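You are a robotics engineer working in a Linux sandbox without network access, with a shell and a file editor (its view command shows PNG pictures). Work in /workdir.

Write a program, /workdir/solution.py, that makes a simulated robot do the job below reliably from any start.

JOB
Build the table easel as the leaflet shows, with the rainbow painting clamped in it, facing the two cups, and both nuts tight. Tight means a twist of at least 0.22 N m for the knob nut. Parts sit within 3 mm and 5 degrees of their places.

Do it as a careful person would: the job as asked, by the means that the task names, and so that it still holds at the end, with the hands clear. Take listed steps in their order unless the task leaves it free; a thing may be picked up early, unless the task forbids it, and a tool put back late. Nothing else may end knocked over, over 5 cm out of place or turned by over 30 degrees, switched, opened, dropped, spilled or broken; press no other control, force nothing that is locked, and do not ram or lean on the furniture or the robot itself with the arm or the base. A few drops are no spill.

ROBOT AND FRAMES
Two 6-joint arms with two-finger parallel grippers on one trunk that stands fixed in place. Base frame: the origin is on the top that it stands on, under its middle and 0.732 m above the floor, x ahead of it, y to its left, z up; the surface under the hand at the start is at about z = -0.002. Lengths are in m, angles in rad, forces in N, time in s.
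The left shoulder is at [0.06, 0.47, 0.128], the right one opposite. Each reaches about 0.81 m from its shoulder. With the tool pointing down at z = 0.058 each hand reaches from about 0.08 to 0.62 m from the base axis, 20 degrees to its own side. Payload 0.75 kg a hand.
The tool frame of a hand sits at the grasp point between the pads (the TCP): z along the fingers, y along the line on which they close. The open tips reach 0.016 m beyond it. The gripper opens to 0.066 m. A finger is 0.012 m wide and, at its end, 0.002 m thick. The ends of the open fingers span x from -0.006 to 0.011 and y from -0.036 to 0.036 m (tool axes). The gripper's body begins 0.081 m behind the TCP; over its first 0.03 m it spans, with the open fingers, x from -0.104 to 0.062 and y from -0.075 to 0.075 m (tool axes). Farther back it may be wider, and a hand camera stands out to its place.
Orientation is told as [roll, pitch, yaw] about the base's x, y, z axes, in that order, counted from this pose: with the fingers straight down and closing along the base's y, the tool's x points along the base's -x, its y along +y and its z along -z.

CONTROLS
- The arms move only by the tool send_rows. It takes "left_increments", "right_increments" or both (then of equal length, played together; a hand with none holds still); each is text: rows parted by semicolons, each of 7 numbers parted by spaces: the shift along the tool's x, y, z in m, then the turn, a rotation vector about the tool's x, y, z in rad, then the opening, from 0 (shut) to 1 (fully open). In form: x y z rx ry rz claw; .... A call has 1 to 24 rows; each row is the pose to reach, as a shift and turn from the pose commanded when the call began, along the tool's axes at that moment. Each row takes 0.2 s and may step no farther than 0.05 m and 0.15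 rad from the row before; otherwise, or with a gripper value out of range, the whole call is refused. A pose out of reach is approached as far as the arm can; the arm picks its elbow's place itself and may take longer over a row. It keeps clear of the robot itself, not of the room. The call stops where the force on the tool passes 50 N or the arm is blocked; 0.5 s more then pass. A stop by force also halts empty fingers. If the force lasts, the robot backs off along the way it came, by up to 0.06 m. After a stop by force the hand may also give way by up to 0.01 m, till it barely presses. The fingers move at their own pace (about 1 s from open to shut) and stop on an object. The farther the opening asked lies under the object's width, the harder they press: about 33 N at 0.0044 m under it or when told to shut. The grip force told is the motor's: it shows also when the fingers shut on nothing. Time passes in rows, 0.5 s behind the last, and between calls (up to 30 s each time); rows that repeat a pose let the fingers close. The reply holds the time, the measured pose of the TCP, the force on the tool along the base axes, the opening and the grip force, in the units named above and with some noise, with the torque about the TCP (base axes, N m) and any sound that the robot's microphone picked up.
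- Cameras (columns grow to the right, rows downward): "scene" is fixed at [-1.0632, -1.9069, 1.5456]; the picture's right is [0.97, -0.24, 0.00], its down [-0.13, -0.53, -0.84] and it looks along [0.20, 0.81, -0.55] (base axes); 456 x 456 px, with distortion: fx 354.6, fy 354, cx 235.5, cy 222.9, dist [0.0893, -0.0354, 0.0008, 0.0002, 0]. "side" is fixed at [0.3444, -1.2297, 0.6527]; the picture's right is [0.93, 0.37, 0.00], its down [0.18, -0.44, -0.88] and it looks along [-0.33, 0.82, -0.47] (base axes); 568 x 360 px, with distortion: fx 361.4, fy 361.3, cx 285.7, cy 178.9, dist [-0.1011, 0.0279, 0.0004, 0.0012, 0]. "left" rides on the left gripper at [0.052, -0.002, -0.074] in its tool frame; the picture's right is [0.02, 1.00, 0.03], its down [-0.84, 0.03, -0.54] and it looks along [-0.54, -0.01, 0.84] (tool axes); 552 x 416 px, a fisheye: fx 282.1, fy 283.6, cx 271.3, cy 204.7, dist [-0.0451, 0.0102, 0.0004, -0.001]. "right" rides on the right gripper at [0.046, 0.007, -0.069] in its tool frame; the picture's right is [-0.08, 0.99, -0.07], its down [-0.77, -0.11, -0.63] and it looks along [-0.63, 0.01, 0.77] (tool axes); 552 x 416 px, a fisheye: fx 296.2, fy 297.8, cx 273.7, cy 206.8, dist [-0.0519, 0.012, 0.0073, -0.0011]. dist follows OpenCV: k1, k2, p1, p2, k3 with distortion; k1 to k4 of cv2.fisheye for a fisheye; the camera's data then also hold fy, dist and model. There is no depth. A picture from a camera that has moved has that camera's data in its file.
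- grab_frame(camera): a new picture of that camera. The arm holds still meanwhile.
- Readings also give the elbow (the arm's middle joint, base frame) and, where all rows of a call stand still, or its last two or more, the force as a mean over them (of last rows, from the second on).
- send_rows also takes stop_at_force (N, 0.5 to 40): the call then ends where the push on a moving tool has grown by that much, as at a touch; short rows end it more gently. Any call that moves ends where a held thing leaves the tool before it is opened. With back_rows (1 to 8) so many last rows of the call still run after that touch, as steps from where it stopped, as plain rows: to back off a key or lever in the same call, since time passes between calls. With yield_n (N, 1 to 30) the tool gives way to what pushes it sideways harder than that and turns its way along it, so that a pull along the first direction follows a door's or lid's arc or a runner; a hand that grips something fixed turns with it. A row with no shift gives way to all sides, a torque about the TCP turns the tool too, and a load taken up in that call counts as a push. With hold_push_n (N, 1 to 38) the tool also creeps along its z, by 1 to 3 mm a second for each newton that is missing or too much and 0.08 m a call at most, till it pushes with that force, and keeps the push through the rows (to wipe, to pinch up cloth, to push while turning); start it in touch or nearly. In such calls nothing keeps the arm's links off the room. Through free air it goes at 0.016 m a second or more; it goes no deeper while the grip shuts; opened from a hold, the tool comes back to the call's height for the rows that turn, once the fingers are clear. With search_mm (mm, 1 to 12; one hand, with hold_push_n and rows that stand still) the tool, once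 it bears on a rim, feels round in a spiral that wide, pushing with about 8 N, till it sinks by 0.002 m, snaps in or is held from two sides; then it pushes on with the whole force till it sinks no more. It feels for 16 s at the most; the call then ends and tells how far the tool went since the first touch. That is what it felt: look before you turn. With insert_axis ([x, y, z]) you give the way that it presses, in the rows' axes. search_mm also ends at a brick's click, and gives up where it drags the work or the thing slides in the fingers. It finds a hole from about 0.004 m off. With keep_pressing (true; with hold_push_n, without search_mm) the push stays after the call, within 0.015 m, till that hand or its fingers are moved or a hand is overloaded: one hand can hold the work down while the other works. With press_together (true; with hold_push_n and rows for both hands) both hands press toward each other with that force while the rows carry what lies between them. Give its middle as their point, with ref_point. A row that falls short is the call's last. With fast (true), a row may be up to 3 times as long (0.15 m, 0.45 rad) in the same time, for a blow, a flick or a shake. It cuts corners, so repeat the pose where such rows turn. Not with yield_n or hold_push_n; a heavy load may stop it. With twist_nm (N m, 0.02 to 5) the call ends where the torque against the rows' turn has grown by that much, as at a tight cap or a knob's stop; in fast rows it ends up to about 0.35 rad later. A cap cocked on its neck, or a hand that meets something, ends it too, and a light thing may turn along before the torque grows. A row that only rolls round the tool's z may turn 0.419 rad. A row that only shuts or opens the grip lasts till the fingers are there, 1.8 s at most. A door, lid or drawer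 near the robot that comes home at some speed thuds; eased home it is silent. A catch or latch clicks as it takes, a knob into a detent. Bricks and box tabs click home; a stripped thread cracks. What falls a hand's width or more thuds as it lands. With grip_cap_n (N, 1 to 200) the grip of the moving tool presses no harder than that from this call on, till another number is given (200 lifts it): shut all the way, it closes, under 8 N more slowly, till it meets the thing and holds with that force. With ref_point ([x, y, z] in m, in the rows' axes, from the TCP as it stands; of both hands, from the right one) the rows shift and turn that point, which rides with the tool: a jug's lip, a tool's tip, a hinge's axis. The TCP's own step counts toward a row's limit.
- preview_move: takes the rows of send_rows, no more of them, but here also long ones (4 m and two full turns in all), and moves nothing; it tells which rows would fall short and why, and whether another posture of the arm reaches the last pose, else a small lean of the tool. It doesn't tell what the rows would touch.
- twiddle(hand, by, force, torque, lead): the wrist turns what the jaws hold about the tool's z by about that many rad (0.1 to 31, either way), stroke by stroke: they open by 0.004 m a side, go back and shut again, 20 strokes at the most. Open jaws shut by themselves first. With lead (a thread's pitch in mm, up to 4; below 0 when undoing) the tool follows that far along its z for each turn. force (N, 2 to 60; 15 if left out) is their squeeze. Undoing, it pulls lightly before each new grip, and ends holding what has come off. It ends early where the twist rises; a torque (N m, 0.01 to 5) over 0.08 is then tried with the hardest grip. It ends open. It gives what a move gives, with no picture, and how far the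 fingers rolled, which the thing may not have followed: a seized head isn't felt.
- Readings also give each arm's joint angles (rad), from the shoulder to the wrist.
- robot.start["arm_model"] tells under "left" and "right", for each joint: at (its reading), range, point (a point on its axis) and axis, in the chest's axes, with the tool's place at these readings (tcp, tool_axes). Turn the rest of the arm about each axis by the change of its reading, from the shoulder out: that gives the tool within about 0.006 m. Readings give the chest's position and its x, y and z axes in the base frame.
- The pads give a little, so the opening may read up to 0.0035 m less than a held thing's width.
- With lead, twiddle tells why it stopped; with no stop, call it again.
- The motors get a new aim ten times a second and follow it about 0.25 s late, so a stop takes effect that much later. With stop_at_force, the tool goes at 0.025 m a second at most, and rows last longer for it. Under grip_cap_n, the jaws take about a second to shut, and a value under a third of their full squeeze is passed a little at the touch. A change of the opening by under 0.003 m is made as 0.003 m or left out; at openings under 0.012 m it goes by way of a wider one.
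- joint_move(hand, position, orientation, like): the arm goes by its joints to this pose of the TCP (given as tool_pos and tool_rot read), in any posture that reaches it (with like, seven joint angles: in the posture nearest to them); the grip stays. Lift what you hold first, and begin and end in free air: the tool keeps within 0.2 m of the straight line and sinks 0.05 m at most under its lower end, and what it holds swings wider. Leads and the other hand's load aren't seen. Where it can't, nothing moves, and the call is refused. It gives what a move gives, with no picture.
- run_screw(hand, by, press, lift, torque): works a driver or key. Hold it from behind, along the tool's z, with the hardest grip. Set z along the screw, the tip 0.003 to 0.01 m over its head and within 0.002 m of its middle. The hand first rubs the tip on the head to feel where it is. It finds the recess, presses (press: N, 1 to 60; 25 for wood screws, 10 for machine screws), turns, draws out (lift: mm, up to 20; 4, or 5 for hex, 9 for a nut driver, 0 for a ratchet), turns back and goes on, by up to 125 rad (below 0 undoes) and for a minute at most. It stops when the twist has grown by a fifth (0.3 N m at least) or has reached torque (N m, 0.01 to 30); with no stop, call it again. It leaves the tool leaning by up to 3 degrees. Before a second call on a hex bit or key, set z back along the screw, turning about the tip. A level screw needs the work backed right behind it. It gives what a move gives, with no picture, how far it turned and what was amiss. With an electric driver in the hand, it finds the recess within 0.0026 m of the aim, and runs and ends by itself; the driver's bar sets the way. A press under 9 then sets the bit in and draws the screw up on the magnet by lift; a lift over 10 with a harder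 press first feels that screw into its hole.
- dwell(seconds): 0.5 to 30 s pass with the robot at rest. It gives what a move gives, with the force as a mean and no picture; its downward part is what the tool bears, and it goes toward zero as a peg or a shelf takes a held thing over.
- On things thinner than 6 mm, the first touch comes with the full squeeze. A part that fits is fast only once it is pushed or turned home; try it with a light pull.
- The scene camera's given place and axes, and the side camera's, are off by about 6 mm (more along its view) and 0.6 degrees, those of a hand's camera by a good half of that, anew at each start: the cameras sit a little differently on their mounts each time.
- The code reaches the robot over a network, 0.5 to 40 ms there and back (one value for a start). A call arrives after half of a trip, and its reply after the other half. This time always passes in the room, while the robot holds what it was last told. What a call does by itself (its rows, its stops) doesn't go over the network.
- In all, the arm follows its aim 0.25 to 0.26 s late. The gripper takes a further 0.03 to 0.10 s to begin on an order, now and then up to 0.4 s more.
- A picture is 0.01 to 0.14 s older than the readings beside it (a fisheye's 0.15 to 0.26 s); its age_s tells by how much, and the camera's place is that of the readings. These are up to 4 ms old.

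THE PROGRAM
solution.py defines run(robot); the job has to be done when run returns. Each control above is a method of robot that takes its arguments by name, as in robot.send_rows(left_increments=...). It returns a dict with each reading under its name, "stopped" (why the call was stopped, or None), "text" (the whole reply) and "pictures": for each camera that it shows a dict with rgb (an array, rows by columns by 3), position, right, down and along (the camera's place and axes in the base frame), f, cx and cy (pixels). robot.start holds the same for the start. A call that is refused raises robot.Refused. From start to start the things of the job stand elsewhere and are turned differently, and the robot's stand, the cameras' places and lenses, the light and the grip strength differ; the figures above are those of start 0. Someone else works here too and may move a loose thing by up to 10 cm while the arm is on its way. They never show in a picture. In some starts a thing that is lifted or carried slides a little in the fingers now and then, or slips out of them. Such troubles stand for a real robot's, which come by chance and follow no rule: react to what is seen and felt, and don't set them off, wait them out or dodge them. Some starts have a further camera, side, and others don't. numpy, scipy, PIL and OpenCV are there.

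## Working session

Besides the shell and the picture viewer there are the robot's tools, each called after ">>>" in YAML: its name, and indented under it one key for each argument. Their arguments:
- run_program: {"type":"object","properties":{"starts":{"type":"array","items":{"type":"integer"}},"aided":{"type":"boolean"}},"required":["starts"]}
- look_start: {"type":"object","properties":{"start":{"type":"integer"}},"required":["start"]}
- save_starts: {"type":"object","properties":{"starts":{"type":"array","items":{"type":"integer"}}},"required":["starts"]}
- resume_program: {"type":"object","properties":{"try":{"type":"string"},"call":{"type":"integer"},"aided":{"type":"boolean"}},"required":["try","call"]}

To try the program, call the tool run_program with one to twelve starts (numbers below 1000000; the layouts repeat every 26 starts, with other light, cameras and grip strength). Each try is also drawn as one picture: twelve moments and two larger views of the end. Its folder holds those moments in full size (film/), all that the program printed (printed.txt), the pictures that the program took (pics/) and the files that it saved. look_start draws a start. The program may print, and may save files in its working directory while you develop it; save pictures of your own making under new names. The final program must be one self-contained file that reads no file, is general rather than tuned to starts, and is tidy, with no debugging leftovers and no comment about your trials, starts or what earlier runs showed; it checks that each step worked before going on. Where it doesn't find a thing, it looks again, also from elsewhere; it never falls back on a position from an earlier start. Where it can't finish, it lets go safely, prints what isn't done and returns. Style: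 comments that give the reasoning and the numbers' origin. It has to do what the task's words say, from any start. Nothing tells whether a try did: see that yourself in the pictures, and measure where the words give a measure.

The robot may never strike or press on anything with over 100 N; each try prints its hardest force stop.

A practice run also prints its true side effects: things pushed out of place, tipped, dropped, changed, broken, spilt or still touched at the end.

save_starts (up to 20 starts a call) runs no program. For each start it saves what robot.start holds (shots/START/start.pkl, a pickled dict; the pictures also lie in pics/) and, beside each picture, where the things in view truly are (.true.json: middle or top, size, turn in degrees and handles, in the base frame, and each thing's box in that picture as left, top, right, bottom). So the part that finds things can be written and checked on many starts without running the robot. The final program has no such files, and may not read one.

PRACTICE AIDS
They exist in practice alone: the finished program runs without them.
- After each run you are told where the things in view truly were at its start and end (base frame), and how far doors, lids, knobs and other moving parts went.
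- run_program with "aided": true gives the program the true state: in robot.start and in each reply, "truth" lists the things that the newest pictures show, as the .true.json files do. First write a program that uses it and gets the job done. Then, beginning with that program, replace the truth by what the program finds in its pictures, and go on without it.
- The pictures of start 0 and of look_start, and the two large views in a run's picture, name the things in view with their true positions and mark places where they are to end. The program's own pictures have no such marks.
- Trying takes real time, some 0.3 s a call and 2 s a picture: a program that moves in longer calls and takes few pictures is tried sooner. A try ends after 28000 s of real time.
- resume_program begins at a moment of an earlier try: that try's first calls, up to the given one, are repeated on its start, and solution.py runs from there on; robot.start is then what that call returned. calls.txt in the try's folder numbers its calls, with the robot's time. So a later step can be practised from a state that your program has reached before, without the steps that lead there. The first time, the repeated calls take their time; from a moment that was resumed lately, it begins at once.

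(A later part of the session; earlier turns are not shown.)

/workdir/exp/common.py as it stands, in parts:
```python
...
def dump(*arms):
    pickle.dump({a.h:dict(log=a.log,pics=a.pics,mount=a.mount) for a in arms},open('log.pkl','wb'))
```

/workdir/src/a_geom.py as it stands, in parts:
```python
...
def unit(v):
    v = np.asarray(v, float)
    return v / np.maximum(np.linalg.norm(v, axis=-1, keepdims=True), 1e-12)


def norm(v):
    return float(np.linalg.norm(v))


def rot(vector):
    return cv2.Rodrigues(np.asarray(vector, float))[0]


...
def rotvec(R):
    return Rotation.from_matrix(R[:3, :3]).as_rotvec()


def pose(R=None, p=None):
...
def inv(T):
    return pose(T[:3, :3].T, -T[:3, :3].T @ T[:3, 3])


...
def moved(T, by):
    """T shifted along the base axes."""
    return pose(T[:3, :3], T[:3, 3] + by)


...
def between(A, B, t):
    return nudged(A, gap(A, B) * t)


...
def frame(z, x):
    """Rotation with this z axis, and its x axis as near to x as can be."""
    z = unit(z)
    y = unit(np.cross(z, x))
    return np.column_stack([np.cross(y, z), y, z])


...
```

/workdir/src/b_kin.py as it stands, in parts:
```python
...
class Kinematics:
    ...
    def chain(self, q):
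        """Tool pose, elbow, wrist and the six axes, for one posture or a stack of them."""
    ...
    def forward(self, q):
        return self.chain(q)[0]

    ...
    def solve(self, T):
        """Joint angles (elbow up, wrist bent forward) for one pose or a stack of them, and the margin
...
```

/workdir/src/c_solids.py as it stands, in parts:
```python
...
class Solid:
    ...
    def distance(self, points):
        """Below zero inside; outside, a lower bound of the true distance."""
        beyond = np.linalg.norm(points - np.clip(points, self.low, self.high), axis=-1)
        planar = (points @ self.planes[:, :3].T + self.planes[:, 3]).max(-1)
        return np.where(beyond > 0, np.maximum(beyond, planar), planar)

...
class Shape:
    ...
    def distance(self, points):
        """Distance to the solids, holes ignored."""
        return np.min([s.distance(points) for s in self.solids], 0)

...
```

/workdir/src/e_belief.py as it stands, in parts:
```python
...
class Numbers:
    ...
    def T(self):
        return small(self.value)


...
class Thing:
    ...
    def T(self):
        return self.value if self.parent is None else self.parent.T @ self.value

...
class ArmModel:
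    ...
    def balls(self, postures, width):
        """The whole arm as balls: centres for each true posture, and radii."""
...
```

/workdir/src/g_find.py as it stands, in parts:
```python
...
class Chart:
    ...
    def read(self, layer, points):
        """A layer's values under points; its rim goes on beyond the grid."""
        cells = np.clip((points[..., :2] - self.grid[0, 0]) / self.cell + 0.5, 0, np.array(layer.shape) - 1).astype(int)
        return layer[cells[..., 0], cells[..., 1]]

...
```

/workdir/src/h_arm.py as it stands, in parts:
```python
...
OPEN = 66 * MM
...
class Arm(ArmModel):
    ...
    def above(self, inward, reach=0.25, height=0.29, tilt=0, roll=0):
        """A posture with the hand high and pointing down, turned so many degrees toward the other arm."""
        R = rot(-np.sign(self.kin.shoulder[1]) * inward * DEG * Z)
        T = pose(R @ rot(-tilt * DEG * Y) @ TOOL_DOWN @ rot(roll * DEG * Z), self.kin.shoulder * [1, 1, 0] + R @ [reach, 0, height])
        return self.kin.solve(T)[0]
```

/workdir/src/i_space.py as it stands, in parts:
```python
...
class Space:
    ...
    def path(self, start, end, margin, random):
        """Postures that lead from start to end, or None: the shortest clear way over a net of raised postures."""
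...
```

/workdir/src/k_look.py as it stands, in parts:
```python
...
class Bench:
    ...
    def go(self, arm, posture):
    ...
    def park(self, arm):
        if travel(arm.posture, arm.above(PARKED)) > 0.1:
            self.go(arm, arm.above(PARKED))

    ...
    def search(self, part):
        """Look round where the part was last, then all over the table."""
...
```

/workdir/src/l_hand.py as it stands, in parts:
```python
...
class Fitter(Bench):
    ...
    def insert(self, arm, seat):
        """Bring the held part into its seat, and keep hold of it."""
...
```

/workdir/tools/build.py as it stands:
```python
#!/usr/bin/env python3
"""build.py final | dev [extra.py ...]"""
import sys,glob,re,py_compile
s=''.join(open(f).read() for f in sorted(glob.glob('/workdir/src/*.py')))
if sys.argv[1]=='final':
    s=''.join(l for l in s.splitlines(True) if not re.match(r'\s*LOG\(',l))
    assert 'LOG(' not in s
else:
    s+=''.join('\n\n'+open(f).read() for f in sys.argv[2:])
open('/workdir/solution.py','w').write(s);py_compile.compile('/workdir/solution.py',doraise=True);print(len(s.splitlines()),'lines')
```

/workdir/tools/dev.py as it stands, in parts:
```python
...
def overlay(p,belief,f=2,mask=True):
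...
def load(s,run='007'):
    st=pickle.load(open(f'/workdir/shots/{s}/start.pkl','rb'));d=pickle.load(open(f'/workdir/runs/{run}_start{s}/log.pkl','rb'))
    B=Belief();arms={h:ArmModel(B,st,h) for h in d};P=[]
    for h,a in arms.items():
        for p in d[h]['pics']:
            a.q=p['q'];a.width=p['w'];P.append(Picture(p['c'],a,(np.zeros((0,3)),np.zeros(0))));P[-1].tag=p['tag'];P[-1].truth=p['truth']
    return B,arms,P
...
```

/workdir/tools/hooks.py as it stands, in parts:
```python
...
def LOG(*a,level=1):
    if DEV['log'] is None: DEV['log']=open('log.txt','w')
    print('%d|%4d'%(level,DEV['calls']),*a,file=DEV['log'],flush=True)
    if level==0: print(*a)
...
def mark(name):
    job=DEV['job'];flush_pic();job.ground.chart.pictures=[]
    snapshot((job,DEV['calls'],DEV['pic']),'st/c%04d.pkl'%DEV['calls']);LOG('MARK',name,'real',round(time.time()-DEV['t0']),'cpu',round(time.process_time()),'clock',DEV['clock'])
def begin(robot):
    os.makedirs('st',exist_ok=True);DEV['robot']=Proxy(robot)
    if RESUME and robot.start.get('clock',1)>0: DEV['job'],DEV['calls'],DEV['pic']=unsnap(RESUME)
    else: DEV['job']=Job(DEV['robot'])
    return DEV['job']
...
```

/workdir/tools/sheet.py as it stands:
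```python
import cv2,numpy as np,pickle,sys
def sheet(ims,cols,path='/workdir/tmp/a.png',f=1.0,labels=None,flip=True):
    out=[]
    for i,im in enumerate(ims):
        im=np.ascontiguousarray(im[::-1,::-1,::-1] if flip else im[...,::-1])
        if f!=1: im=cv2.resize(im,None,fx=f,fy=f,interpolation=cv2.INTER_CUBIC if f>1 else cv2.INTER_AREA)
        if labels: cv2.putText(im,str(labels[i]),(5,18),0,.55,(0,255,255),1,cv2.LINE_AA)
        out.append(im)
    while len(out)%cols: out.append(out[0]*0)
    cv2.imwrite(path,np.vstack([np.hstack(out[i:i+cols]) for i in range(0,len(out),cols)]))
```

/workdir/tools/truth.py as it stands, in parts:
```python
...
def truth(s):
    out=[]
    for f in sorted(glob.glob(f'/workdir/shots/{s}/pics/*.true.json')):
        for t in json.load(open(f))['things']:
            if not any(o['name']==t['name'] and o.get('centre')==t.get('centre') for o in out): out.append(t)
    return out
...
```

```bash
cd /workdir && grep -v "joints allow a turn about the tool's z of: \[[-0-9., ]*\]\"\] None$" runs/016_start9/log.txt | grep -v "^2" | cut -c1-220 | head -120; grep -n "robot's body" runs/016_start9/log.txt | head -3 | cut -c1-300; cat runs/016_start9/calls.txt | sed -n 150,162p | cut -c1-200; ls runs/016_start9/film runs/016_start9/st | head -80
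```

```text
1|   6 PIC 1 left
1|   8 PIC 2 left
1|  10 PIC 3 left
1|  12 PIC 4 left
1|  14 PIC 5 left
1|  16 PIC 6 left
1|  18 PIC 7 left
1|  20 PIC 8 left
1|  22 PIC 9 left
1|  24 PIC 10 right
1|  26 PIC 11 right
1|  28 PIC 12 right
1|  30 PIC 13 right
1|  32 PIC 14 right
1|  34 PIC 15 right
1|  36 PIC 16 right
1|  38 PIC 17 right
1|  40 PIC 18 right
1|  40 leaflet [0.81] [ 0.52 -0.02 -1.5   1.05]
1|  40 leaflet [0.39] [ 0.58 -0.73 -1.53  0.96]
1|  40 leaflet [0.13] [ 0.32  0.74 -2.26  1.  ]
1|  43 PIC 19 left
1|  45 PIC 20 left
1|  48 PIC 21 left
1|  50 PIC 22 left
1|  54 PIC 23 right
1|  56 PIC 24 right
1|  58 PIC 25 right
1|  61 PIC 26 right
1|  61 MARK surveyed real 122 cpu 41 clock 128.7
0|  61 []
1|  61 route [0.27 0.01 1.88] [0.25 0.01 1.67 0.23 0.01 1.6  0.23 0.   1.59] [0.26] [0. 0. 0. 0. 0. 0. 0. 0. 0. 0. 0. 0. 0. 0.]
1|  61 take right base [-89.25  54.    13.  ] [ 0. -0. -1.] [ 0.  1. -0.]
1|  64 PIC 27 right
1|  65 settle 1 0.6 1.5
1|  66 PIC 28 right
1|  71 gone 18.3 width 0.022
1|  77 PIC 29 right
1|  77 MARK upright real 146 cpu 48 clock 155.5
1|  80 PIC 30 left
1|  80 lost upright 0.5406146892118641
1|  82 PIC 31 left
1|  82 fetch upright direct 1.4933881408075635 by table 5.013117723101951 here 1.248724765135601 finish 0.11381713154588073
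1|  82 take left upright [  0.   0. 135.] [-1.  0.  0.] [-0.  0. -1.]
1|  85 PIC 32 left
1|  90 settle 5 0.4 1.1
1|  91 PIC 33 left
1|  96 gone 18.5 width 0.0131
1|  98 PIC 34 left
1| 101 PIC 35 left
1| 101 insert miss 1.6 29.9 doubt 1.54
1| 106 settle 5 0.4 0.6
1| 107 PIC 36 left
1| 107 insert miss 0.4 0.6 doubt 1.54
1| 118 inserted 34.1 of 35.4
1| 120 MARK upright real 201 cpu 53 clock 221.7
1| 124 PIC 37 left
1| 124 fetch upright direct 0.39339555766857637 by table 3.935531499811648 here 0.19299341578501314 finish 0.11403580199855642
1| 124 take left upright [  0.   0. 115.] [-0.97  0.   -0.26] [ 0.26 -0.   -0.97]
1| 127 PIC 38 left
1| 129 settle 2 1.1 0.4
1| 130 PIC 39 left
1| 134 gone 17.5 width 0.0131
1| 136 PIC 40 left
1| 138 PIC 41 left
1| 138 insert miss 0.2 24.6 doubt 1.13
1| 143 settle 5 0.2 0.1
1| 144 PIC 42 left
1| 144 insert miss 0.5 0.5 doubt 1.05
1| 149 inserted 6.1 of 35.4
1| 151 MARK foot rail real 240 cpu 55 clock 271.2
1| 154 PIC 43 left
1| 154 fetch foot rail direct 2.9857457043863986 by table 6.857289874285614 here 0.7436135332331544 finish 0.4949796340867515
1| 154 take left foot rail [76.   0.   3.5] [-0.71  0.   -0.71] [-0.71  0.    0.71]
1| 158 PIC 44 left
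1| 168 settle 10 7.2 21.9
1| 169 PIC 45 left
1| 179 settle 10 7.5 20.5
1| 179 gone -20.6 width 0.05
0| 181 Traceback (most recent call last):
  File "solution.py", line 2084, in run
    mark(seats[0].kind.name);job.fit([s for s in seats if not s.part])
                             ~~~~~~~^^^^^^^^^^^^^^^^^^^^^^^^^^^^^^^^^^
  File "solution.py", line 2013, in fit
    arm, seat = self.fetch(seats)
                ~~~~~~~~~~^^^^^^^
  File "solution.py", line 1872, in fetch
    self.take(self.arms[a], part, grasp)
    ~~~~~~~~~^^^^^^^^^^^^^^^^^^^^^^^^^^^
  File "solution.py", line 1817, in take
    raise Trouble(f"the fingers didn't close on the {part.name}")
<run_path>.Trouble: the fingers didn't close on the foot rail

485:1| 157 SAID send_rows ["left hand out of reach, approached as far as the arm can: row 13 (row 13: the arm would meet the robot's body; short by 0.003 m and 0.105 rad)", "left joints allow a turn about the tool's z of: [0.0, 0.0]"] None
491:1| 159 SAID send_rows ["left hand out of reach, approached as far as the arm can: row 5 (row 5: the arm would meet the robot's body; short by 0.005 m and 0.0 rad)", "left joints allow a turn about the tool's z of: [0.0, 0.0]"] None
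492:1| 160 SAID send_rows ["left hand out of reach, approached as far as the arm can: row 5 (row 5: the arm would meet the robot's body; short by 0.007 m and 0.017 rad)", "left joints allow a turn about the tool's z of: [3.316, -0.524]"] None
150 269.3 s send_rows
151 271.2 s send_rows
152 274.5 s send_rows
153 275.8 s send_rows
154 275.8 s grab_frame
155 279.2 s send_rows
156 283.0 s send_rows
157 286.1 s send_rows
158 286.1 s grab_frame
159 287.9 s send_rows
160 289.4 s send_rows
161 290.7 s send_rows
162 292.2 s send_rows
runs/016_start9/film:
00_0s.png
01_20s.png
02_39s.png
03_83s.png
04_106s.png
05_129s.png
06_152s.png
07_180s.png
08_212s.png
09_239s.png
10_283s.png
11_318s.png

runs/016_start9/st:
c0061.pkl
c0077.pkl
c0120.pkl
c0151.pkl
p001.pkl
p002.pkl
p003.pkl
p004.pkl
p005.pkl
p006.pkl
p007.pkl
p008.pkl
p009.pkl
p010.pkl
p011.pkl
p012.pkl
p013.pkl
p014.pkl
p015.pkl
p016.pkl
p017.pkl
p018.pkl
p019.pkl
p020.pkl
p021.pkl
p022.pkl
p023.pkl
p024.pkl
p025.pkl
p026.pkl
p027.pkl
p028.pkl
p029.pkl
p030.pkl
p031.pkl
p032.pkl
p033.pkl
p034.pkl
p035.pkl
p036.pkl
p037.pkl
p038.pkl
p039.pkl
p040.pkl
p041.pkl
p042.pkl
p043.pkl
p044.pkl
p045.pkl
```

View /workdir/runs/016_start9/film.png

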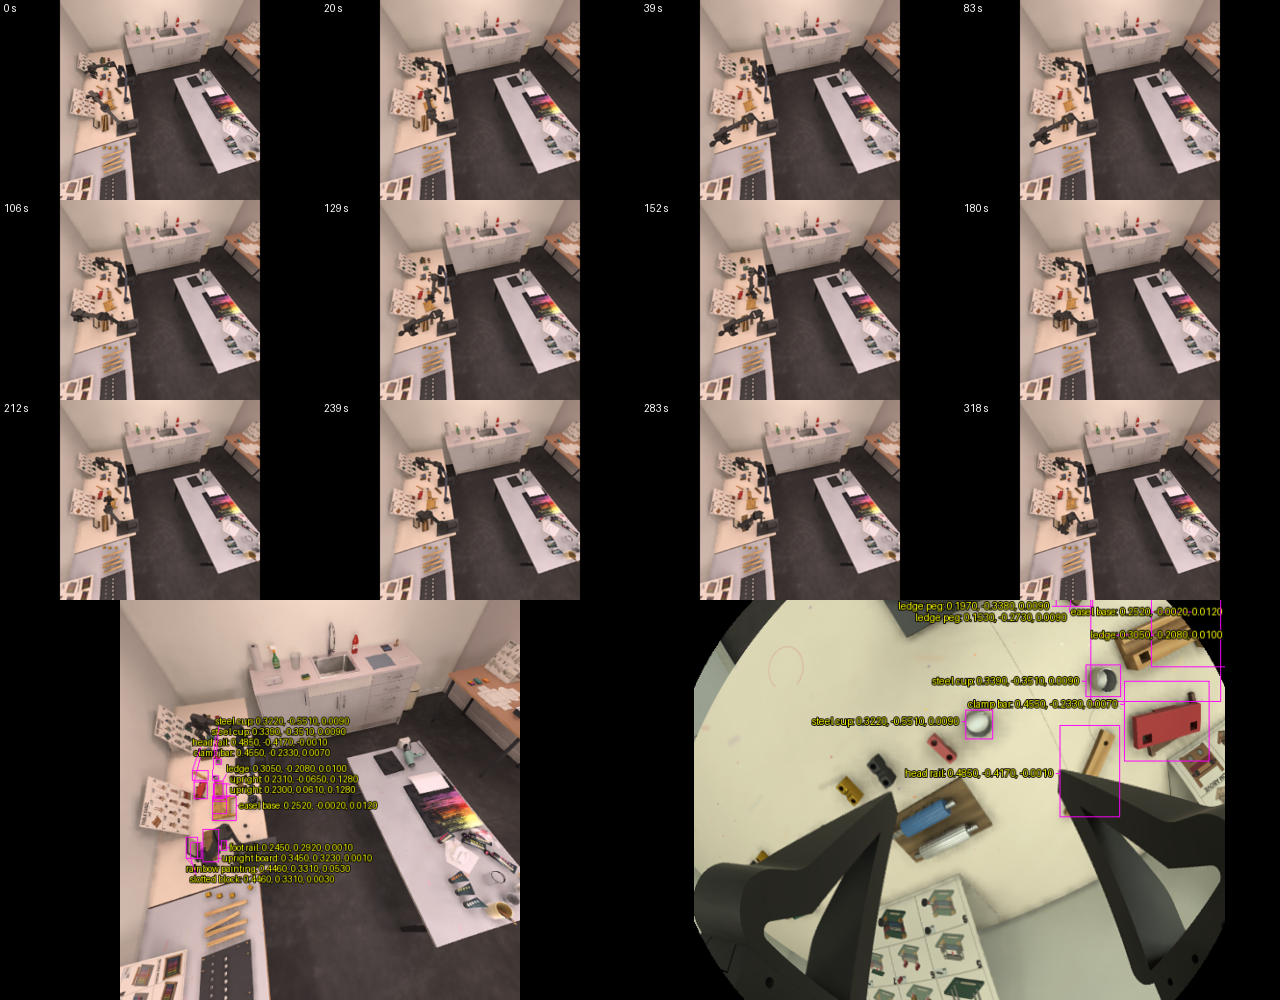

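```bash
cd /workdir && cat > tools/off.py <<'EOF'
"""Offline access to dev runs: from off import *; job=ck('016_start9',151); show('016_start9',[43,44])"""
import sys,glob,os;sys.path.insert(0,'/workdir/tools')
exec(open('/workdir/tools/dev.py').read())
DEV={'robot':None}
def rundir(r): return sorted(glob.glob(f'/workdir/runs/{r}*'))[-1]
def unsnap(path):
    class U(pickle.Unpickler):
        def persistent_load(s,k): return eval(k)
    return U(open(path,'rb')).load()
def ck(r,n): return unsnap(f'{rundir(r)}/st/c{n:04d}.pkl')[0]
def pic(r,n):
    p,job,tr=unsnap(f'{rundir(r)}/st/p{n:03d}.pkl');p.rgb=p.rgb.astype(np.float32);return p,job,tr
def show(r,ns,cols=2,f=1.5,raw=False,crop=None):
    ims=[]
    for n in ns:
        p,job,tr=pic(r,n)
        im=cv2.resize(p.rgb.astype(np.uint8),None,fx=f,fy=f,interpolation=cv2.INTER_CUBIC) if raw else overlay(p,job.belief,f,mask=False)
        if crop: im=im[::-1,::-1][int(crop[1]*f):int(crop[3]*f),int(crop[0]*f):int(crop[2]*f)][::-1,::-1]
        ims.append(im)
    sheet(ims,min(cols,len(ims)),labels=list(ns))
if __name__=='__main__':
    a=sys.argv;show(a[1],eval('list(%s)'%a[2]) if 'range' in a[2] else [int(x) for x in a[2].split(',')],**eval('dict(%s)'%(a[3] if len(a)>3 else '')))
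EOF
export OMP_NUM_THREADS=1 OPENBLAS_NUM_THREADS=1
python3 tools/off.py 016 41,42,44,45 "f=1.3" && python3 - <<'EOF'
import sys;sys.path.insert(0,'/workdir/tools')
from off import *
p,job,tr=pic('016',45)
a=p.arm;print(a.q,a.T[:3,3],a.kin.low,a.kin.high)
c,r=a.balls(a.posture,a.width);c=c[0]
for b in job.belief.fixed[:5]:
    d=b.distance(c)-r;print(d[:-8].argmin(),len(r),d[:-8].min())
D=cdist(c[:-16],c[-8:])-r[:-16,None]-r[-8:];print(D.min(),np.unravel_index(D.argmin(),D.shape))
D=cdist(c[:-16],c[-16:-8])-r[:-16,None]-r[-16:-8];print(D.min(0),D.argmin(0))
EOF
```

```text
[ 0.34 -0.13  2.66 -0.86  1.1  -0.61] [0.25 0.4  0.05] [-3.05 -1.82  0.03 -3.05 -1.83 -3.05] [3.05 1.22 3.11 3.05 2.2  3.05]
10 74 0.05146246585484576
35 74 0.033886126526639845
1 74 0.7399854724391628
1 74 0.7841221311495327
1 74 0.3720564428465757
0.05749955774733016 (np.int64(43), np.int64(7))
[ 0.23  0.19  0.15  0.12  0.08  0.04 -0.   -0.04] [46 46 46 46 46 46 46 46]
```

View /workdir/tmp/a.png

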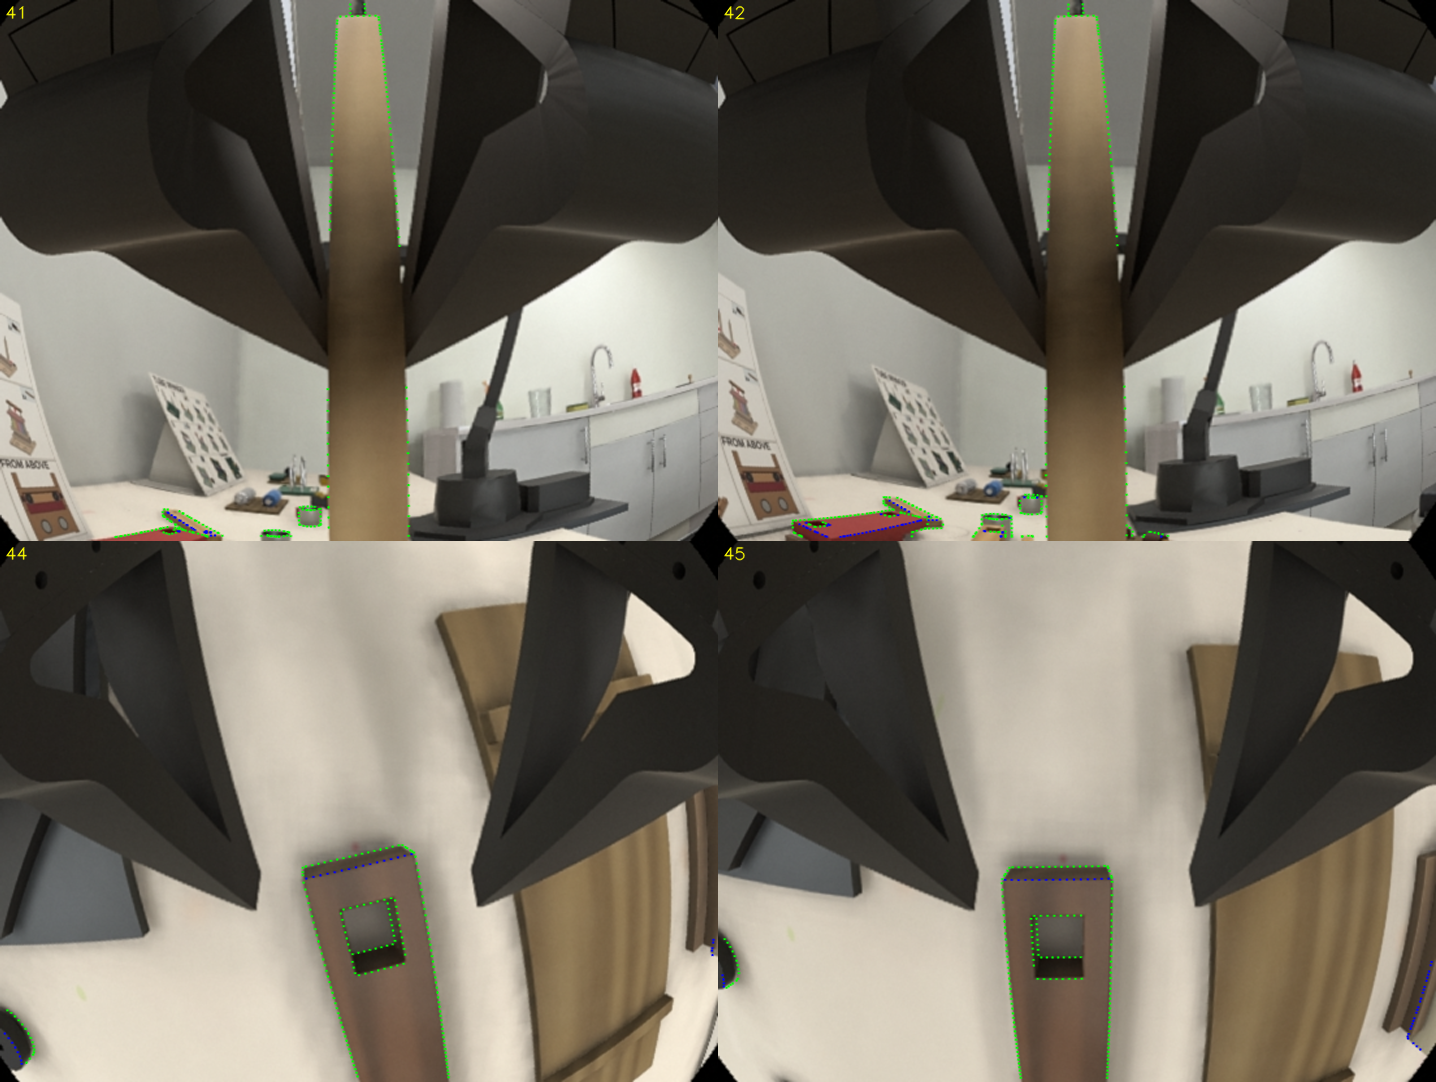

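```bash
cd /workdir && cat > exp/j2.py <<'EOF'
def run(robot):
    import re
    job=begin(robot);out=[]
    for arm in job.arms: job.park(arm)
    R=np.random.default_rng(1)
    def trial(arm,tag,target,n):
        k=0
        while k<n:
            # a clear pose and a pose in or near the body, same orientation
            z=unit(R.normal(size=3)+[0,0,-0.9])
            if z[2]>0.1: continue
            B=pose(frame(z,R.normal(size=3)),target());d=unit(R.normal(size=3)+[1,0,.7]);A=moved(B,0.16*d)
            Ts=np.array([between(A,B,t) for t in np.linspace(0,1,22)])
            q,m=arm.kin.solve(Ts)
            if m.min()<0.03 or abs(np.diff(q,axis=0)).max()>.3 or abs(q[0]-arm.q)[[3,5]].max()>2.5: continue
            c,r=arm.balls(q,OPEN)
            if (c[...,2]-r).min()<0: continue
            Ts=[arm.kin.forward(arm.q+(q[0]-arm.q)*t) for t in(.33,.66)]+list(Ts)
            rows=[np.r_[T[:3,3],rotvec(T),1] for T in inv(arm.aim)@np.array(Ts)]
            try: o=robot.preview_move(**{arm.side+'_increments':'; '.join(' '.join('%.6f'%v for v in row) for row in rows)})
            except robot.Refused as e: LOG(e);continue
            k+=1;out.append((tag,arm.side,q,arm.other.q,o['text']))
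    for arm in job.arms:
        trial(arm,'own',lambda: arm.kin.shoulder*[1,1,0]+rot(R.uniform(-1.8,1.8)*Z)@[R.uniform(.08,.3),0,R.uniform(.01,.2)],150)
        trial(arm,'mast',lambda: np.array([R.uniform(0,.2),R.uniform(-.15,.15),R.uniform(.01,.3)]),60)
    a,b=job.arms
    job.go(b,b.above(60,0.35,0.25,20))
    trial(a,'other',lambda: b.T[:3,3]+R.normal(size=3)*.05+[0,.08,0],100)
    pickle.dump(out,open('prev.pkl','wb'));mark('end');print(out[0][-1][:600])
EOF
python3 tools/build.py dev tools/hooks.py exp/j2.py
```

```text
2104 lines
```

>>> run_program:
  starts: [9]
  aided: true

```text
start 9: the program ran to its end; ended at 23 s after 525 calls; force stops 0; side effects: none; picture: runs/017_start9/film.png
truly, at the start (base frame, m): easel base middle [0.289, 0.021, 0.012], turned 108.0 degrees; upright middle [0.324, 0.325, 0.019], turned -36.0 degrees; upright middle [0.359, 0.308, 0.019], turned 49.0 degrees; ledge peg middle [0.197, -0.338, 0.009], turned -135.0 degrees; ledge peg middle [0.153, -0.273, 0.009], turned -31.0 degrees; foot rail middle [0.245, 0.292, 0.001], turned -88.0 degrees; ledge middle [0.305, -0.208, 0.01], turned -84.0 degrees; rainbow painting middle [0.446, 0.331, 0.053], turned 97.0 degrees; clamp bar middle [0.455, -0.233, 0.007], turned -99.0 degrees; head rail middle [0.485, -0.417, -0.001], turned -42.0 degrees; steel cup middle [0.339, -0.351, 0.009], turned -36.0 degrees; steel cup middle [0.322, -0.551, 0.009], turned -60.0 degrees; knob nut middle [0.059, 0.313, 0.0], turned -24.0 degrees; knob nut middle [0.08, 0.213, 0.0], turned 28.0 degrees; leaflet middle [0.615, -0.01, 0.132], turned -85.0 degrees; top block middle [0.333, -0.614, 0.003], turned -74.0 degrees
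truly, at the end (base frame, m): easel base middle [0.289, 0.021, 0.012], turned 108.0 degrees; upright middle [0.324, 0.325, 0.019], turned -36.0 degrees; upright middle [0.359, 0.308, 0.019], turned 49.0 degrees; ledge peg middle [0.197, -0.338, 0.009], turned -135.0 degrees; ledge peg middle [0.153, -0.273, 0.009], turned -31.0 degrees; foot rail middle [0.245, 0.292, 0.001], turned -88.0 degrees; ledge middle [0.305, -0.208, 0.01], turned -84.0 degrees; rainbow painting middle [0.446, 0.331, 0.053], turned 97.0 degrees; clamp bar middle [0.455, -0.233, 0.007], turned -99.0 degrees; head rail middle [0.485, -0.417, -0.001], turned -42.0 degrees; steel cup middle [0.339, -0.351, 0.009], turned -36.0 degrees; steel cup middle [0.322, -0.551, 0.009], turned -60.0 degrees; knob nut middle [0.059, 0.313, 0.0], turned -24.0 degrees; knob nut middle [0.08, 0.213, 0.0], turned 28.0 degrees; peg board middle [0.153, -0.272, -0.002], turned 124.0 degrees; corner block middle [0.315, 0.687, 0.01], turned -75.0 degrees
every row is in reach
```

```bash
cd /workdir && export OMP_NUM_THREADS=1 OPENBLAS_NUM_THREADS=1 && cat > tmp/s1.py <<'EOF'
import sys,re;sys.path.insert(0,'/workdir/tools')
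from off import *
out=pickle.load(open('runs/017_start9/prev.pkl','rb'));job=ck('017',525)
print(len(out));print([o[-1] for o in out if 'body' in o[-1]][:3]);print(set(re.sub(r'[\d.]+','#',w) for o in out for w in re.findall(r'row \d+: ([^;)]*)',o[-1])))
rows=[]
for tag,side,q,qo,text in out:
    arm=job.arms[side=='right'];m=re.search(r'rows? (\d+)',text)
    first=int(m.group(1))-3 if m else 22
    if first<1: continue
    c,r=arm.balls(q,OPEN);co,ro=arm.other.balls(qo,OPEN)
    F=job.belief.fixed;k=2*(side=='right')
    D=np.array([(F[k].distance(c)-r)[:,:-8].min(1),(F[k+1].distance(c)-r)[:,:-8].min(1),(F[4].distance(c)-r).min(1),
      [(cdist(x[:-16],x[-8:])-r[:-16,None]-r[-8:]).min() for x in c],[(cdist(x,co[0])-r[:,None]-ro).min() for x in c]]).T*1e3
    rows.append((tag,first,D[:first].min(0),D[min(first,21)],q[min(first,21)],c[min(first,21)],r,arm))
for tag in('own','mast','other'):
    R=[x for x in rows if x[0]==tag];print(tag,len(R))
    ok=np.array([x[2] for x in R]);print('least ok',np.sort(ok,0)[[0,2,5,10]].T.round().tolist())
    bad=[x for x in R if x[1]<22];bad.sort(key=lambda x:-x[3].min())
    for x in bad[:14]:
        arm=x[7];k=2*(arm.side=='right');j=x[3].argmin();b=job.belief.fixed[[k,k+1,4,k+1,k+1][j]];i=(b.distance(x[5])-x[6])[:-8].argmin()
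        print('  ',x[1],x[3].round(),x[4],i,((x[5][i]-b.T[:3,3])*1e3).round())
    print(len(bad),np.percentile([x[3].min() for x in bad],[0,25,50,75,90]))
EOF
python3 tmp/s1.py
```

```text
Traceback (most recent call last):
  File "/workdir/tmp/s1.py", line 3, in <module>
    out=pickle.load(open('runs/017_start9/prev.pkl','rb'));job=ck('017',525)
                                                               ~~^^^^^^^^^^^
  File "/workdir/tools/off.py", line 10, in ck
    def ck(r,n): return unsnap(f'{rundir(r)}/st/c{n:04d}.pkl')[0]
                        ~~~~~~^^^^^^^^^^^^^^^^^^^^^^^^^^^^^^^^
  File "/workdir/tools/off.py", line 9, in unsnap
    return U(open(path,'rb')).load()
             ~~~~^^^^^^^^^^^
FileNotFoundError: [Errno 2] No such file or directory: '/workdir/runs/017_start9/st/c0525.pkl'
```

```bash
cd /workdir && export OMP_NUM_THREADS=1 OPENBLAS_NUM_THREADS=1 && ls runs/017_start9/st; head -3 runs/017_start9/log.txt | cut -c1-200; sed -i "s/^def ck(r,n): .*/def ck(r,n=None): return unsnap(f'{rundir(r)}\/st\/c{n:04d}.pkl' if n else sorted(glob.glob(rundir(r)+'\/st\/c*'))[-1])[0]/" tools/off.py; sed -i "s/ck('017',525)/ck('017')/" tmp/s1.py; python3 tmp/s1.py
```

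```text
c0005.pkl
1|   2 SAID send_rows ["left joints allow a turn about the tool's z of: [2.967, -2.967]"] None
1|   4 SAID send_rows ["right joints allow a turn about the tool's z of: [2.967, -2.967]"] None
1|   5 SAID send_rows ["right joints allow a turn about the tool's z of: [2.967, -2.967]"] None
520
["left hand would fall short: row 21, 22, 23, 24 (row 21: the arm would meet the robot's body; short by 0.003 m and 0.0 rad; no clear posture reaches the last pose from here; it does with the tool turned by [0.401, 0.332, 0.035] rad about the base axes)", "left hand would fall short: row 24 (row 24: the arm would meet the robot's body; short by 0.004 m and 0.0 rad; no clear posture reaches the last pose from here)", "left hand would fall short: row 21, 22, 23, 24 (row 21: the arm would meet the robot's body; short by 0.005 m and 0.0 rad; no clear posture reaches the last pose from here)"]
{"the arm would meet the robot's body", 'joint # at its end (# is at the shoulder', 'the arm is stretched'}
own 263
least ok [[7.0, 17.0, 22.0, 26.0], [-28.0, -21.0, -16.0, -11.0], [-39.0, 0.0, 61.0, 97.0], [-27.0, -20.0, -9.0, -1.0], [382.0, 397.0, 432.0, 494.0]]
   11 [ 42.  35. 196.  44. 625.] [-1.55 -0.2   2.66  0.81  1.45 -0.53] 27 [  69. -104.   92.]
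   11 [ 49.  30. 353.  55. 783.] [-1.23 -0.28  2.74  1.06  1.12  0.28] 36 [ 99. -67. 112.]
   21 [ 47.  28. 361.  49. 792.] [ 0.37 -0.31  2.46  0.04  1.41  0.68] 15 [100.  26.  83.]
   10 [ 44.  27. 366.  49. 810.] [ 0.81 -0.18  2.47  0.32  1.41  0.55] 23 [57. 96. 99.]
   17 [ 23.  26. 163.  49. 600.] [ 1.55 -0.01  2.46 -0.32  1.37  2.3 ] 15 [42. 97. 45.]
   17 [ 27.  22. 357.  42. 787.] [-0.52 -0.31  2.6   0.43  1.14 -2.55] 35 [100. -49. 131.]
   17 [ 60.  22. 372.  39. 825.] [-1.9   0.05  2.43  0.42  1.62  0.43] 23 [   5. -105.  107.]
   8 [ 26.  21. 359.  38. 788.] [ 0.24 -0.12  2.57 -0.52  1.24 -1.04] 35 [112.  -1. 129.]
   20 [ 18.  39. 246.  59. 644.] [ 1.02 -0.09  2.41 -0.23  1.44  1.18] 0 [110. 115.  38.]
   19 [ 55.  17. 326.  46. 744.] [ 0.17 -0.33  2.71 -0.99  1.12 -1.41] 54 [107.   5.  97.]
   13 [ 16.  22. 219.  41. 649.] [ 1.43 -0.31  2.58 -0.17  1.16  2.36] 15 [ 21. 115.  37.]
   2 [ 15.  24. 381.  33. 832.] [ 1.24  0.34  2.69 -1.06  1.55  2.28] 57 [118.  66.  46.]
   5 [ 27.  15. 198.  28. 644.] [-1.71 -0.24  2.61  0.44  1.21 -1.75] 43 [ 23. -99. 144.]
   16 [ 40.  15. 354.  37. 785.] [-1.   -0.28  2.71 -0.82  1.12 -0.94] 35 [  -3. -105.  124.]
49 [-33.06 -11.81  -0.95  15.4   22.37]
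mast 87
least ok [[78.0, 100.0, 121.0, 162.0], [35.0, 80.0, 109.0, 122.0], [-61.0, -47.0, -39.0, -28.0], [63.0, 112.0, 121.0, 128.0], [164.0, 227.0, 245.0, 270.0]]
   21 [263. 203.  -8. 208. 369.] [1.67 0.22 1.75 0.11 1.17 0.58] 10 [-31. -37. 132.]
   13 [280. 192. -18. 192. 318.] [ 1.58  0.48  1.4  -0.04  1.64 -0.05] 35 [ -6. -32. 164.]
   21 [302. 188. -21. 214. 252.] [ 1.6   0.56  1.49  0.47  0.46 -0.35] 57 [12. 39. 88.]
   18 [181. 191. -23. 173. 408.] [-1.67  0.49  1.68  0.21  1.61  0.93] 46 [ 21.  37. 187.]
   21 [290. 187. -26. 213. 272.] [ 1.51  0.58  1.6   0.98  0.55 -0.89] 42 [  2.  38. 104.]
   19 [255. 206. -30. 178. 413.] [-1.81  0.23  1.6   0.31  1.56 -1.49] 28 [-10.  21. 210.]
   19 [237. 203. -34. 195. 409.] [-1.53  0.25  1.71 -0.09  1.36  1.14] 56 [-14.  15. 217.]
   21 [266. 179. -40. 207. 192.] [ 1.65  0.84  1.   -1.22  1.26  0.24] 64 [ 20.  15. 220.]
   11 [283. 181. -41. 202. 390.] [-1.93  0.24  1.92  1.46  1.35 -2.1 ] 36 [ -4.   8. 205.]
   14 [300. 187. -42. 211. 289.] [-1.67  0.56  1.5   0.87  0.84 -1.51] 46 [ 19.  -7. 202.]
   18 [295. 200. -44. 190. 365.] [-1.85  0.3   1.63  1.06  1.69  0.13] 49 [ -1.   6. 224.]
   20 [286. 181. -44. 187. 243.] [-1.66  0.71  0.88  0.07  1.72 -0.66] 64 [ 19.  -1. 311.]
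   14 [251. 182. -47. 123. 343.] [-1.67  0.7   1.33  0.74  2.09 -1.61] 65 [ 14.  -9. 200.]
   15 [327. 195. -56. 205. 308.] [-1.77  0.41  1.3   0.87  1.42  0.55] 46 [-24.   6. 330.]
14 [-56.34 -43.16 -36.69 -23.97 -19.03]
other 82
least ok [[214.0, 232.0, 239.0, 256.0], [98.0, 155.0, 157.0, 162.0], [-67.0, -54.0, -16.0, 9.0], [103.0, 151.0, 177.0, 182.0], [-23.0, -18.0, -14.0, -9.0]]Traceback (most recent call last):
  File "/workdir/tmp/s1.py", line 22, in <module>
    print(len(bad),np.percentile([x[3].min() for x in bad],[0,25,50,75,90]))
                   ~~~~~~~~~~~~~^^^^^^^^^^^^^^^^^^^^^^^^^^^^^^^^^^^^^^^^^^^
    return _quantile_unchecked(
        a, q, axis, out, overwrite_input, method, keepdims, weights)
    return _ureduce(a,
                    func=_quantile_ureduce_func,
    ...<5 lines>...
                    overwrite_input=overwrite_input,
                    method=method)
    r = func(a, **kwargs)
    result = _quantile(arr,
                       quantiles=q,
    ...<2 lines>...
                       out=out,
                       weights=wgt)
    slices_having_nans = np.isnan(arr[-1, ...])
                                  ~~~^^^^^^^^^
IndexError: index -1 is out of bounds for axis 0 with size 0
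```

```bash
cd /workdir && export OMP_NUM_THREADS=1 OPENBLAS_NUM_THREADS=1 && cat > tmp/s2.py <<'EOF'
import sys,re;sys.path.insert(0,'/workdir/tools')
from off import *
out=pickle.load(open('runs/017_start9/prev.pkl','rb'));job=ck('017')
OK=[];BAD=[]
arm=job.arms[0];kin=arm.kin
for tag,side,q,qo,text in out:
    m=re.search(r'rows? (\d+)',text);first=int(m.group(1))-3 if m else 22
    if first<1 or tag!='own': continue
    if m and 'body' not in text: continue
    OK+=list(q[:first])
    if m: BAD.append(q[first])
OK=np.array(OK);BAD=np.array(BAD);print(len(OK),len(BAD))
def feats(q):
    q=q*[0,1,1,1,1,1];T,e,w,_=kin.chain(q);return T,e,w
import matplotlib
EOF
cat >> tmp/s2.py <<'EOF'
EOF
sed -i 's/^import matplotlib//' tmp/s2.py; cat >> tmp/s2.py <<'EOF'
def seg(p,a,b):
    t=np.clip(((p-a)*(b-a)).sum(-1)/((b-a)**2).sum(-1),0,1);return np.linalg.norm(p-a-t[...,None]*(b-a),axis=-1)
ims=[]
for z in(0,-.04,-.08,-.12,-.16,-.2):
    im=np.full((400,400,3),255,np.uint8)
    for Q,col,r in((OK,(0,180,0),1),(BAD,(255,0,0),3)):
        T,e,w=feats(Q);p=T[:,:3,3]+z*T[:,:3,2]-kin.shoulder*[1,1,0]
        for a in p: cv2.circle(im,(int(np.hypot(a[0],a[1])*1e3),int(399-a[2]*1e3)),r,col,-1)
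    ims.append(im)
sheet(ims,3,flip=False,labels=[0,40,80,120,160,200])
EOF
python3 tmp/s2.py
```

```text
5407 49
```

View /workdir/tmp/a.png

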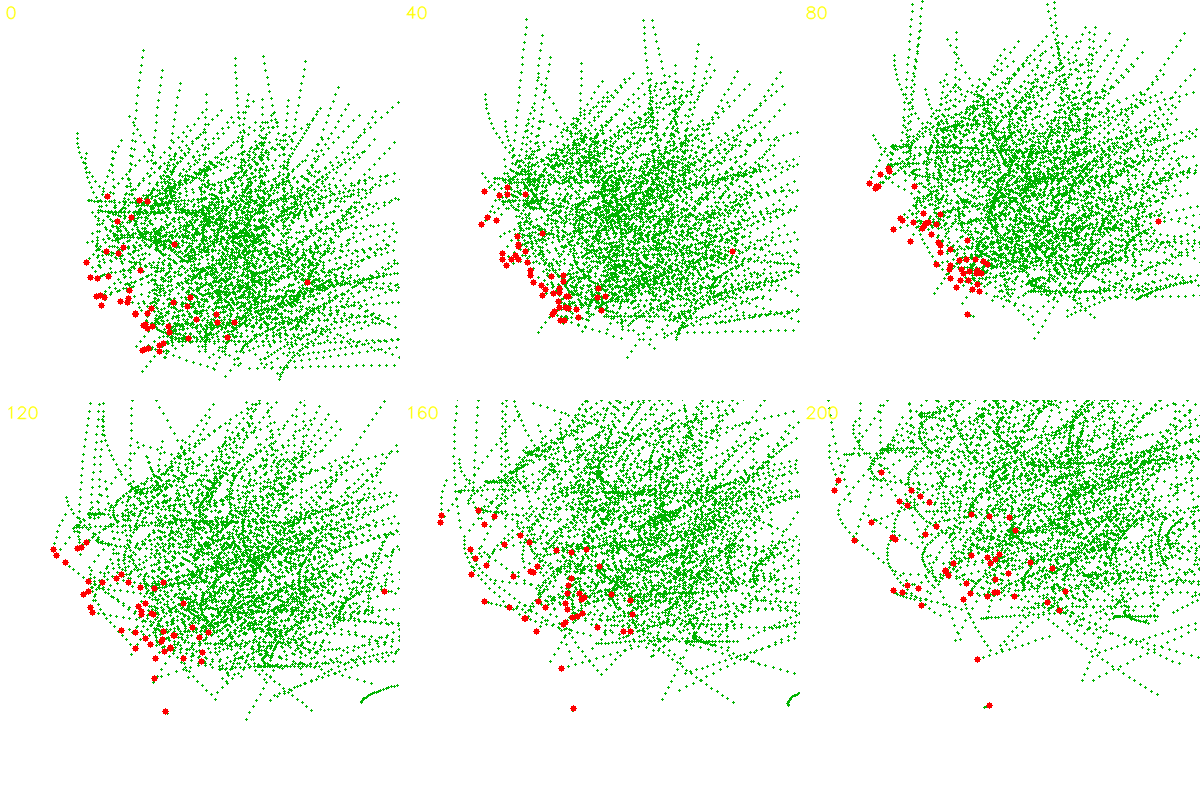

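```bash
cd /workdir && export OMP_NUM_THREADS=1 OPENBLAS_NUM_THREADS=1 && cat >> tmp/s2.py <<'EOF'
res=[]
To,Tb=feats(OK)[0],feats(BAD)[0]
for z in np.arange(-.1,-.02,.01):
  for h in np.arange(0,.14,.02):
    d=lambda T:np.linalg.norm(T[:,:3,3]+z*T[:,:3,2]-kin.shoulder*[1,1,0]-h*Z,axis=1)
    R=np.sort(d(Tb))[-2];res.append(((d(To)<R).sum(),z,h,R,np.sort(d(Tb))[[0,10,25,40,45]]*1e3))
for r in sorted(res,key=lambda r:r[0])[:8]: print(r)
print([r for r in res if abs(r[2]-.12)<1e-3])
from truth import truth
for s in range(26):
    for t in truth(s):
        if t['name'] in SHAPES:
            d=min(np.hypot(t['centre'][0]-.06,t['centre'][1]-y) for y in(.47,-.47))
            if d<.215: print(s,t['name'],t['centre'],round(d,3))
EOF
python3 tmp/s2.py
```

```text
5407 49
(np.int64(295), np.float64(-0.08000000000000002), np.float64(0.04), np.float64(0.20963873790803897), array([159.4 , 176.97, 187.13, 201.23, 208.09]))
(np.int64(346), np.float64(-0.07000000000000002), np.float64(0.04), np.float64(0.20795762243132726), array([154.11, 173.06, 182.21, 200.58, 204.54]))
(np.int64(366), np.float64(-0.09000000000000001), np.float64(0.04), np.float64(0.21796525654467402), array([164.19, 179.64, 191.69, 208.12, 213.75]))
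(np.int64(378), np.float64(-0.08000000000000002), np.float64(0.06), np.float64(0.20143388121132866), array([143.69, 165.07, 175.71, 190.68, 194.2 ]))
(np.int64(386), np.float64(-0.07000000000000002), np.float64(0.02), np.float64(0.22322194670143736), array([170.15, 185.8 , 194.78, 210.57, 222.52]))
(np.int64(400), np.float64(-0.08000000000000002), np.float64(0.02), np.float64(0.2278539682318909), array([175.98, 188.72, 200.24, 216.68, 223.96]))
(np.int64(412), np.float64(-0.09000000000000001), np.float64(0.02), np.float64(0.23339183524406493), array([178.5 , 193.79, 206.23, 219.92, 228.04]))
(np.int64(422), np.float64(-0.07000000000000002), np.float64(0.06), np.float64(0.20005441228415646), array([139.09, 163.39, 170.88, 186.75, 194.87]))
[(np.int64(789), np.float64(-0.1), np.float64(0.12), np.float64(0.200059022515097), array([110.55, 135.86, 153.8 , 177.79, 189.51])), (np.int64(705), np.float64(-0.09000000000000001), np.float64(0.12), np.float64(0.19375350989608986), array([107.66, 137.76, 153.15, 176.57, 182.74])), (np.int64(664), np.float64(-0.08000000000000002), np.float64(0.12), np.float64(0.1877690941140536), array([105.65, 132.31, 150.37, 176.12, 182.01])), (np.int64(715), np.float64(-0.07000000000000002), np.float64(0.12), np.float64(0.1874778742027058), array([104.56, 131.59, 148.5 , 171.29, 184.91])), (np.int64(870), np.float64(-0.060000000000000026), np.float64(0.12), np.float64(0.1919175974494465), array([104.42, 127.38, 150.41, 171.93, 190.14])), (np.int64(1110), np.float64(-0.05000000000000003), np.float64(0.12), np.float64(0.19918278372194884), array([103.03, 126.23, 149.66, 169.21, 194.59])), (np.int64(1360), np.float64(-0.040000000000000036), np.float64(0.12), np.float64(0.2066765551572831), array([ 98.21, 122.92, 151.04, 169.23, 198.86])), (np.int64(1629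), np.float64(-0.03000000000000004), np.float64(0.12), np.float64(0.2143749415676616), array([ 94.22, 123.77, 149.87, 173.38, 204.08]))]
0 ledge peg [0.181, 0.415, 0.014] 0.133
0 ledge peg [0.213, 0.343, 0.014] 0.199
0 steel cup [0.142, -0.278, 0.013] 0.209
0 knob nut [0.13, 0.316, 0.005] 0.169
1 ledge peg [0.22, 0.613, 0.015] 0.215
1 ledge peg [0.212, 0.513, 0.015] 0.158
1 knob nut [0.111, 0.595, 0.006] 0.135
1 knob nut [0.154, 0.336, 0.006] 0.164
2 head rail [0.248, -0.511, 0.001] 0.192
3 ledge [0.203, 0.31, 0.008] 0.215
3 steel cup [0.002, -0.281, 0.007] 0.198
3 steel cup [0.132, -0.276, 0.007] 0.207
4 ledge peg [0.151, 0.37, 0.012] 0.135
4 ledge peg [0.098, 0.305, 0.012] 0.169
5 ledge peg [0.199, 0.462, 0.01] 0.139
5 ledge peg [0.226, 0.377, 0.01] 0.19
5 steel cup [0.22, -0.353, 0.009] 0.198
6 ledge peg [0.253, 0.494, 0.009] 0.194
6 ledge peg [0.258, 0.412, 0.009] 0.206
7 ledge peg [0.238, 0.432, 0.011] 0.182
7 ledge peg [0.214, 0.346, 0.011] 0.198
7 ledge [0.077, -0.284, 0.011] 0.187
8 ledge [0.248, 0.387, 0.012] 0.206
8 head rail [0.132, -0.344, 0.003] 0.145
9 ledge peg [0.197, -0.338, 0.009] 0.19
9 knob nut [0.059, 0.313, 0.0] 0.157
10 foot rail [0.197, -0.307, 0.004] 0.213
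11 ledge [0.253, 0.492, 0.009] 0.194
11 knob nut [0.228, 0.336, 0.0] 0.215
11 knob nut [0.179, 0.366, 0.0] 0.158
13 foot rail [0.216, 0.462, 0.005] 0.156
14 steel cup [0.207, -0.404, 0.01] 0.161
14 knob nut [0.15, 0.31, 0.003] 0.184
15 ledge peg [0.171, 0.324, 0.008] 0.183
15 clamp bar [0.086, -0.277, -0.001] 0.195
15 knob nut [0.265, 0.408, -0.001] 0.214
16 ledge peg [0.147, 0.282, 0.016] 0.207
16 steel cup [0.121, -0.279, 0.015] 0.201
17 ledge peg [0.255, 0.436, 0.012] 0.198
17 head rail [0.229, -0.348, 0.002] 0.208
17 knob nut [0.112, 0.354, 0.003] 0.127
18 ledge peg [0.249, 0.513, 0.014] 0.194
18 ledge peg [0.248, 0.432, 0.014] 0.192
18 ledge [0.189, -0.307, 0.014] 0.208
18 knob nut [0.193, 0.312, 0.005] 0.207
19 foot rail [0.102, -0.276, 0.001] 0.198
20 ledge peg [0.228, 0.428, 0.013] 0.173
20 ledge peg [0.213, 0.348, 0.013] 0.196
20 steel cup [0.206, -0.473, 0.012] 0.146
21 ledge peg [0.153, 0.356, 0.01] 0.147
21 foot rail [0.231, -0.386, 0.002] 0.191
21 steel cup [0.264, -0.508, 0.009] 0.208
22 ledge peg [0.232, 0.4, 0.01] 0.186
22 steel cup [0.271, -0.442, 0.009] 0.213
22 steel cup [0.137, -0.333, 0.009] 0.157
22 knob nut [0.182, 0.308, 0.001] 0.203
23 ledge peg [0.123, 0.321, 0.013] 0.162
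24 foot rail [0.088, -0.331, 0.002] 0.142
24 steel cup [0.211, -0.502, 0.008] 0.154
24 knob nut [0.153, 0.291, 0.001] 0.202
25 ledge peg [0.121, 0.301, 0.009] 0.18
25 steel cup [0.097, -0.306, 0.009] 0.168
```

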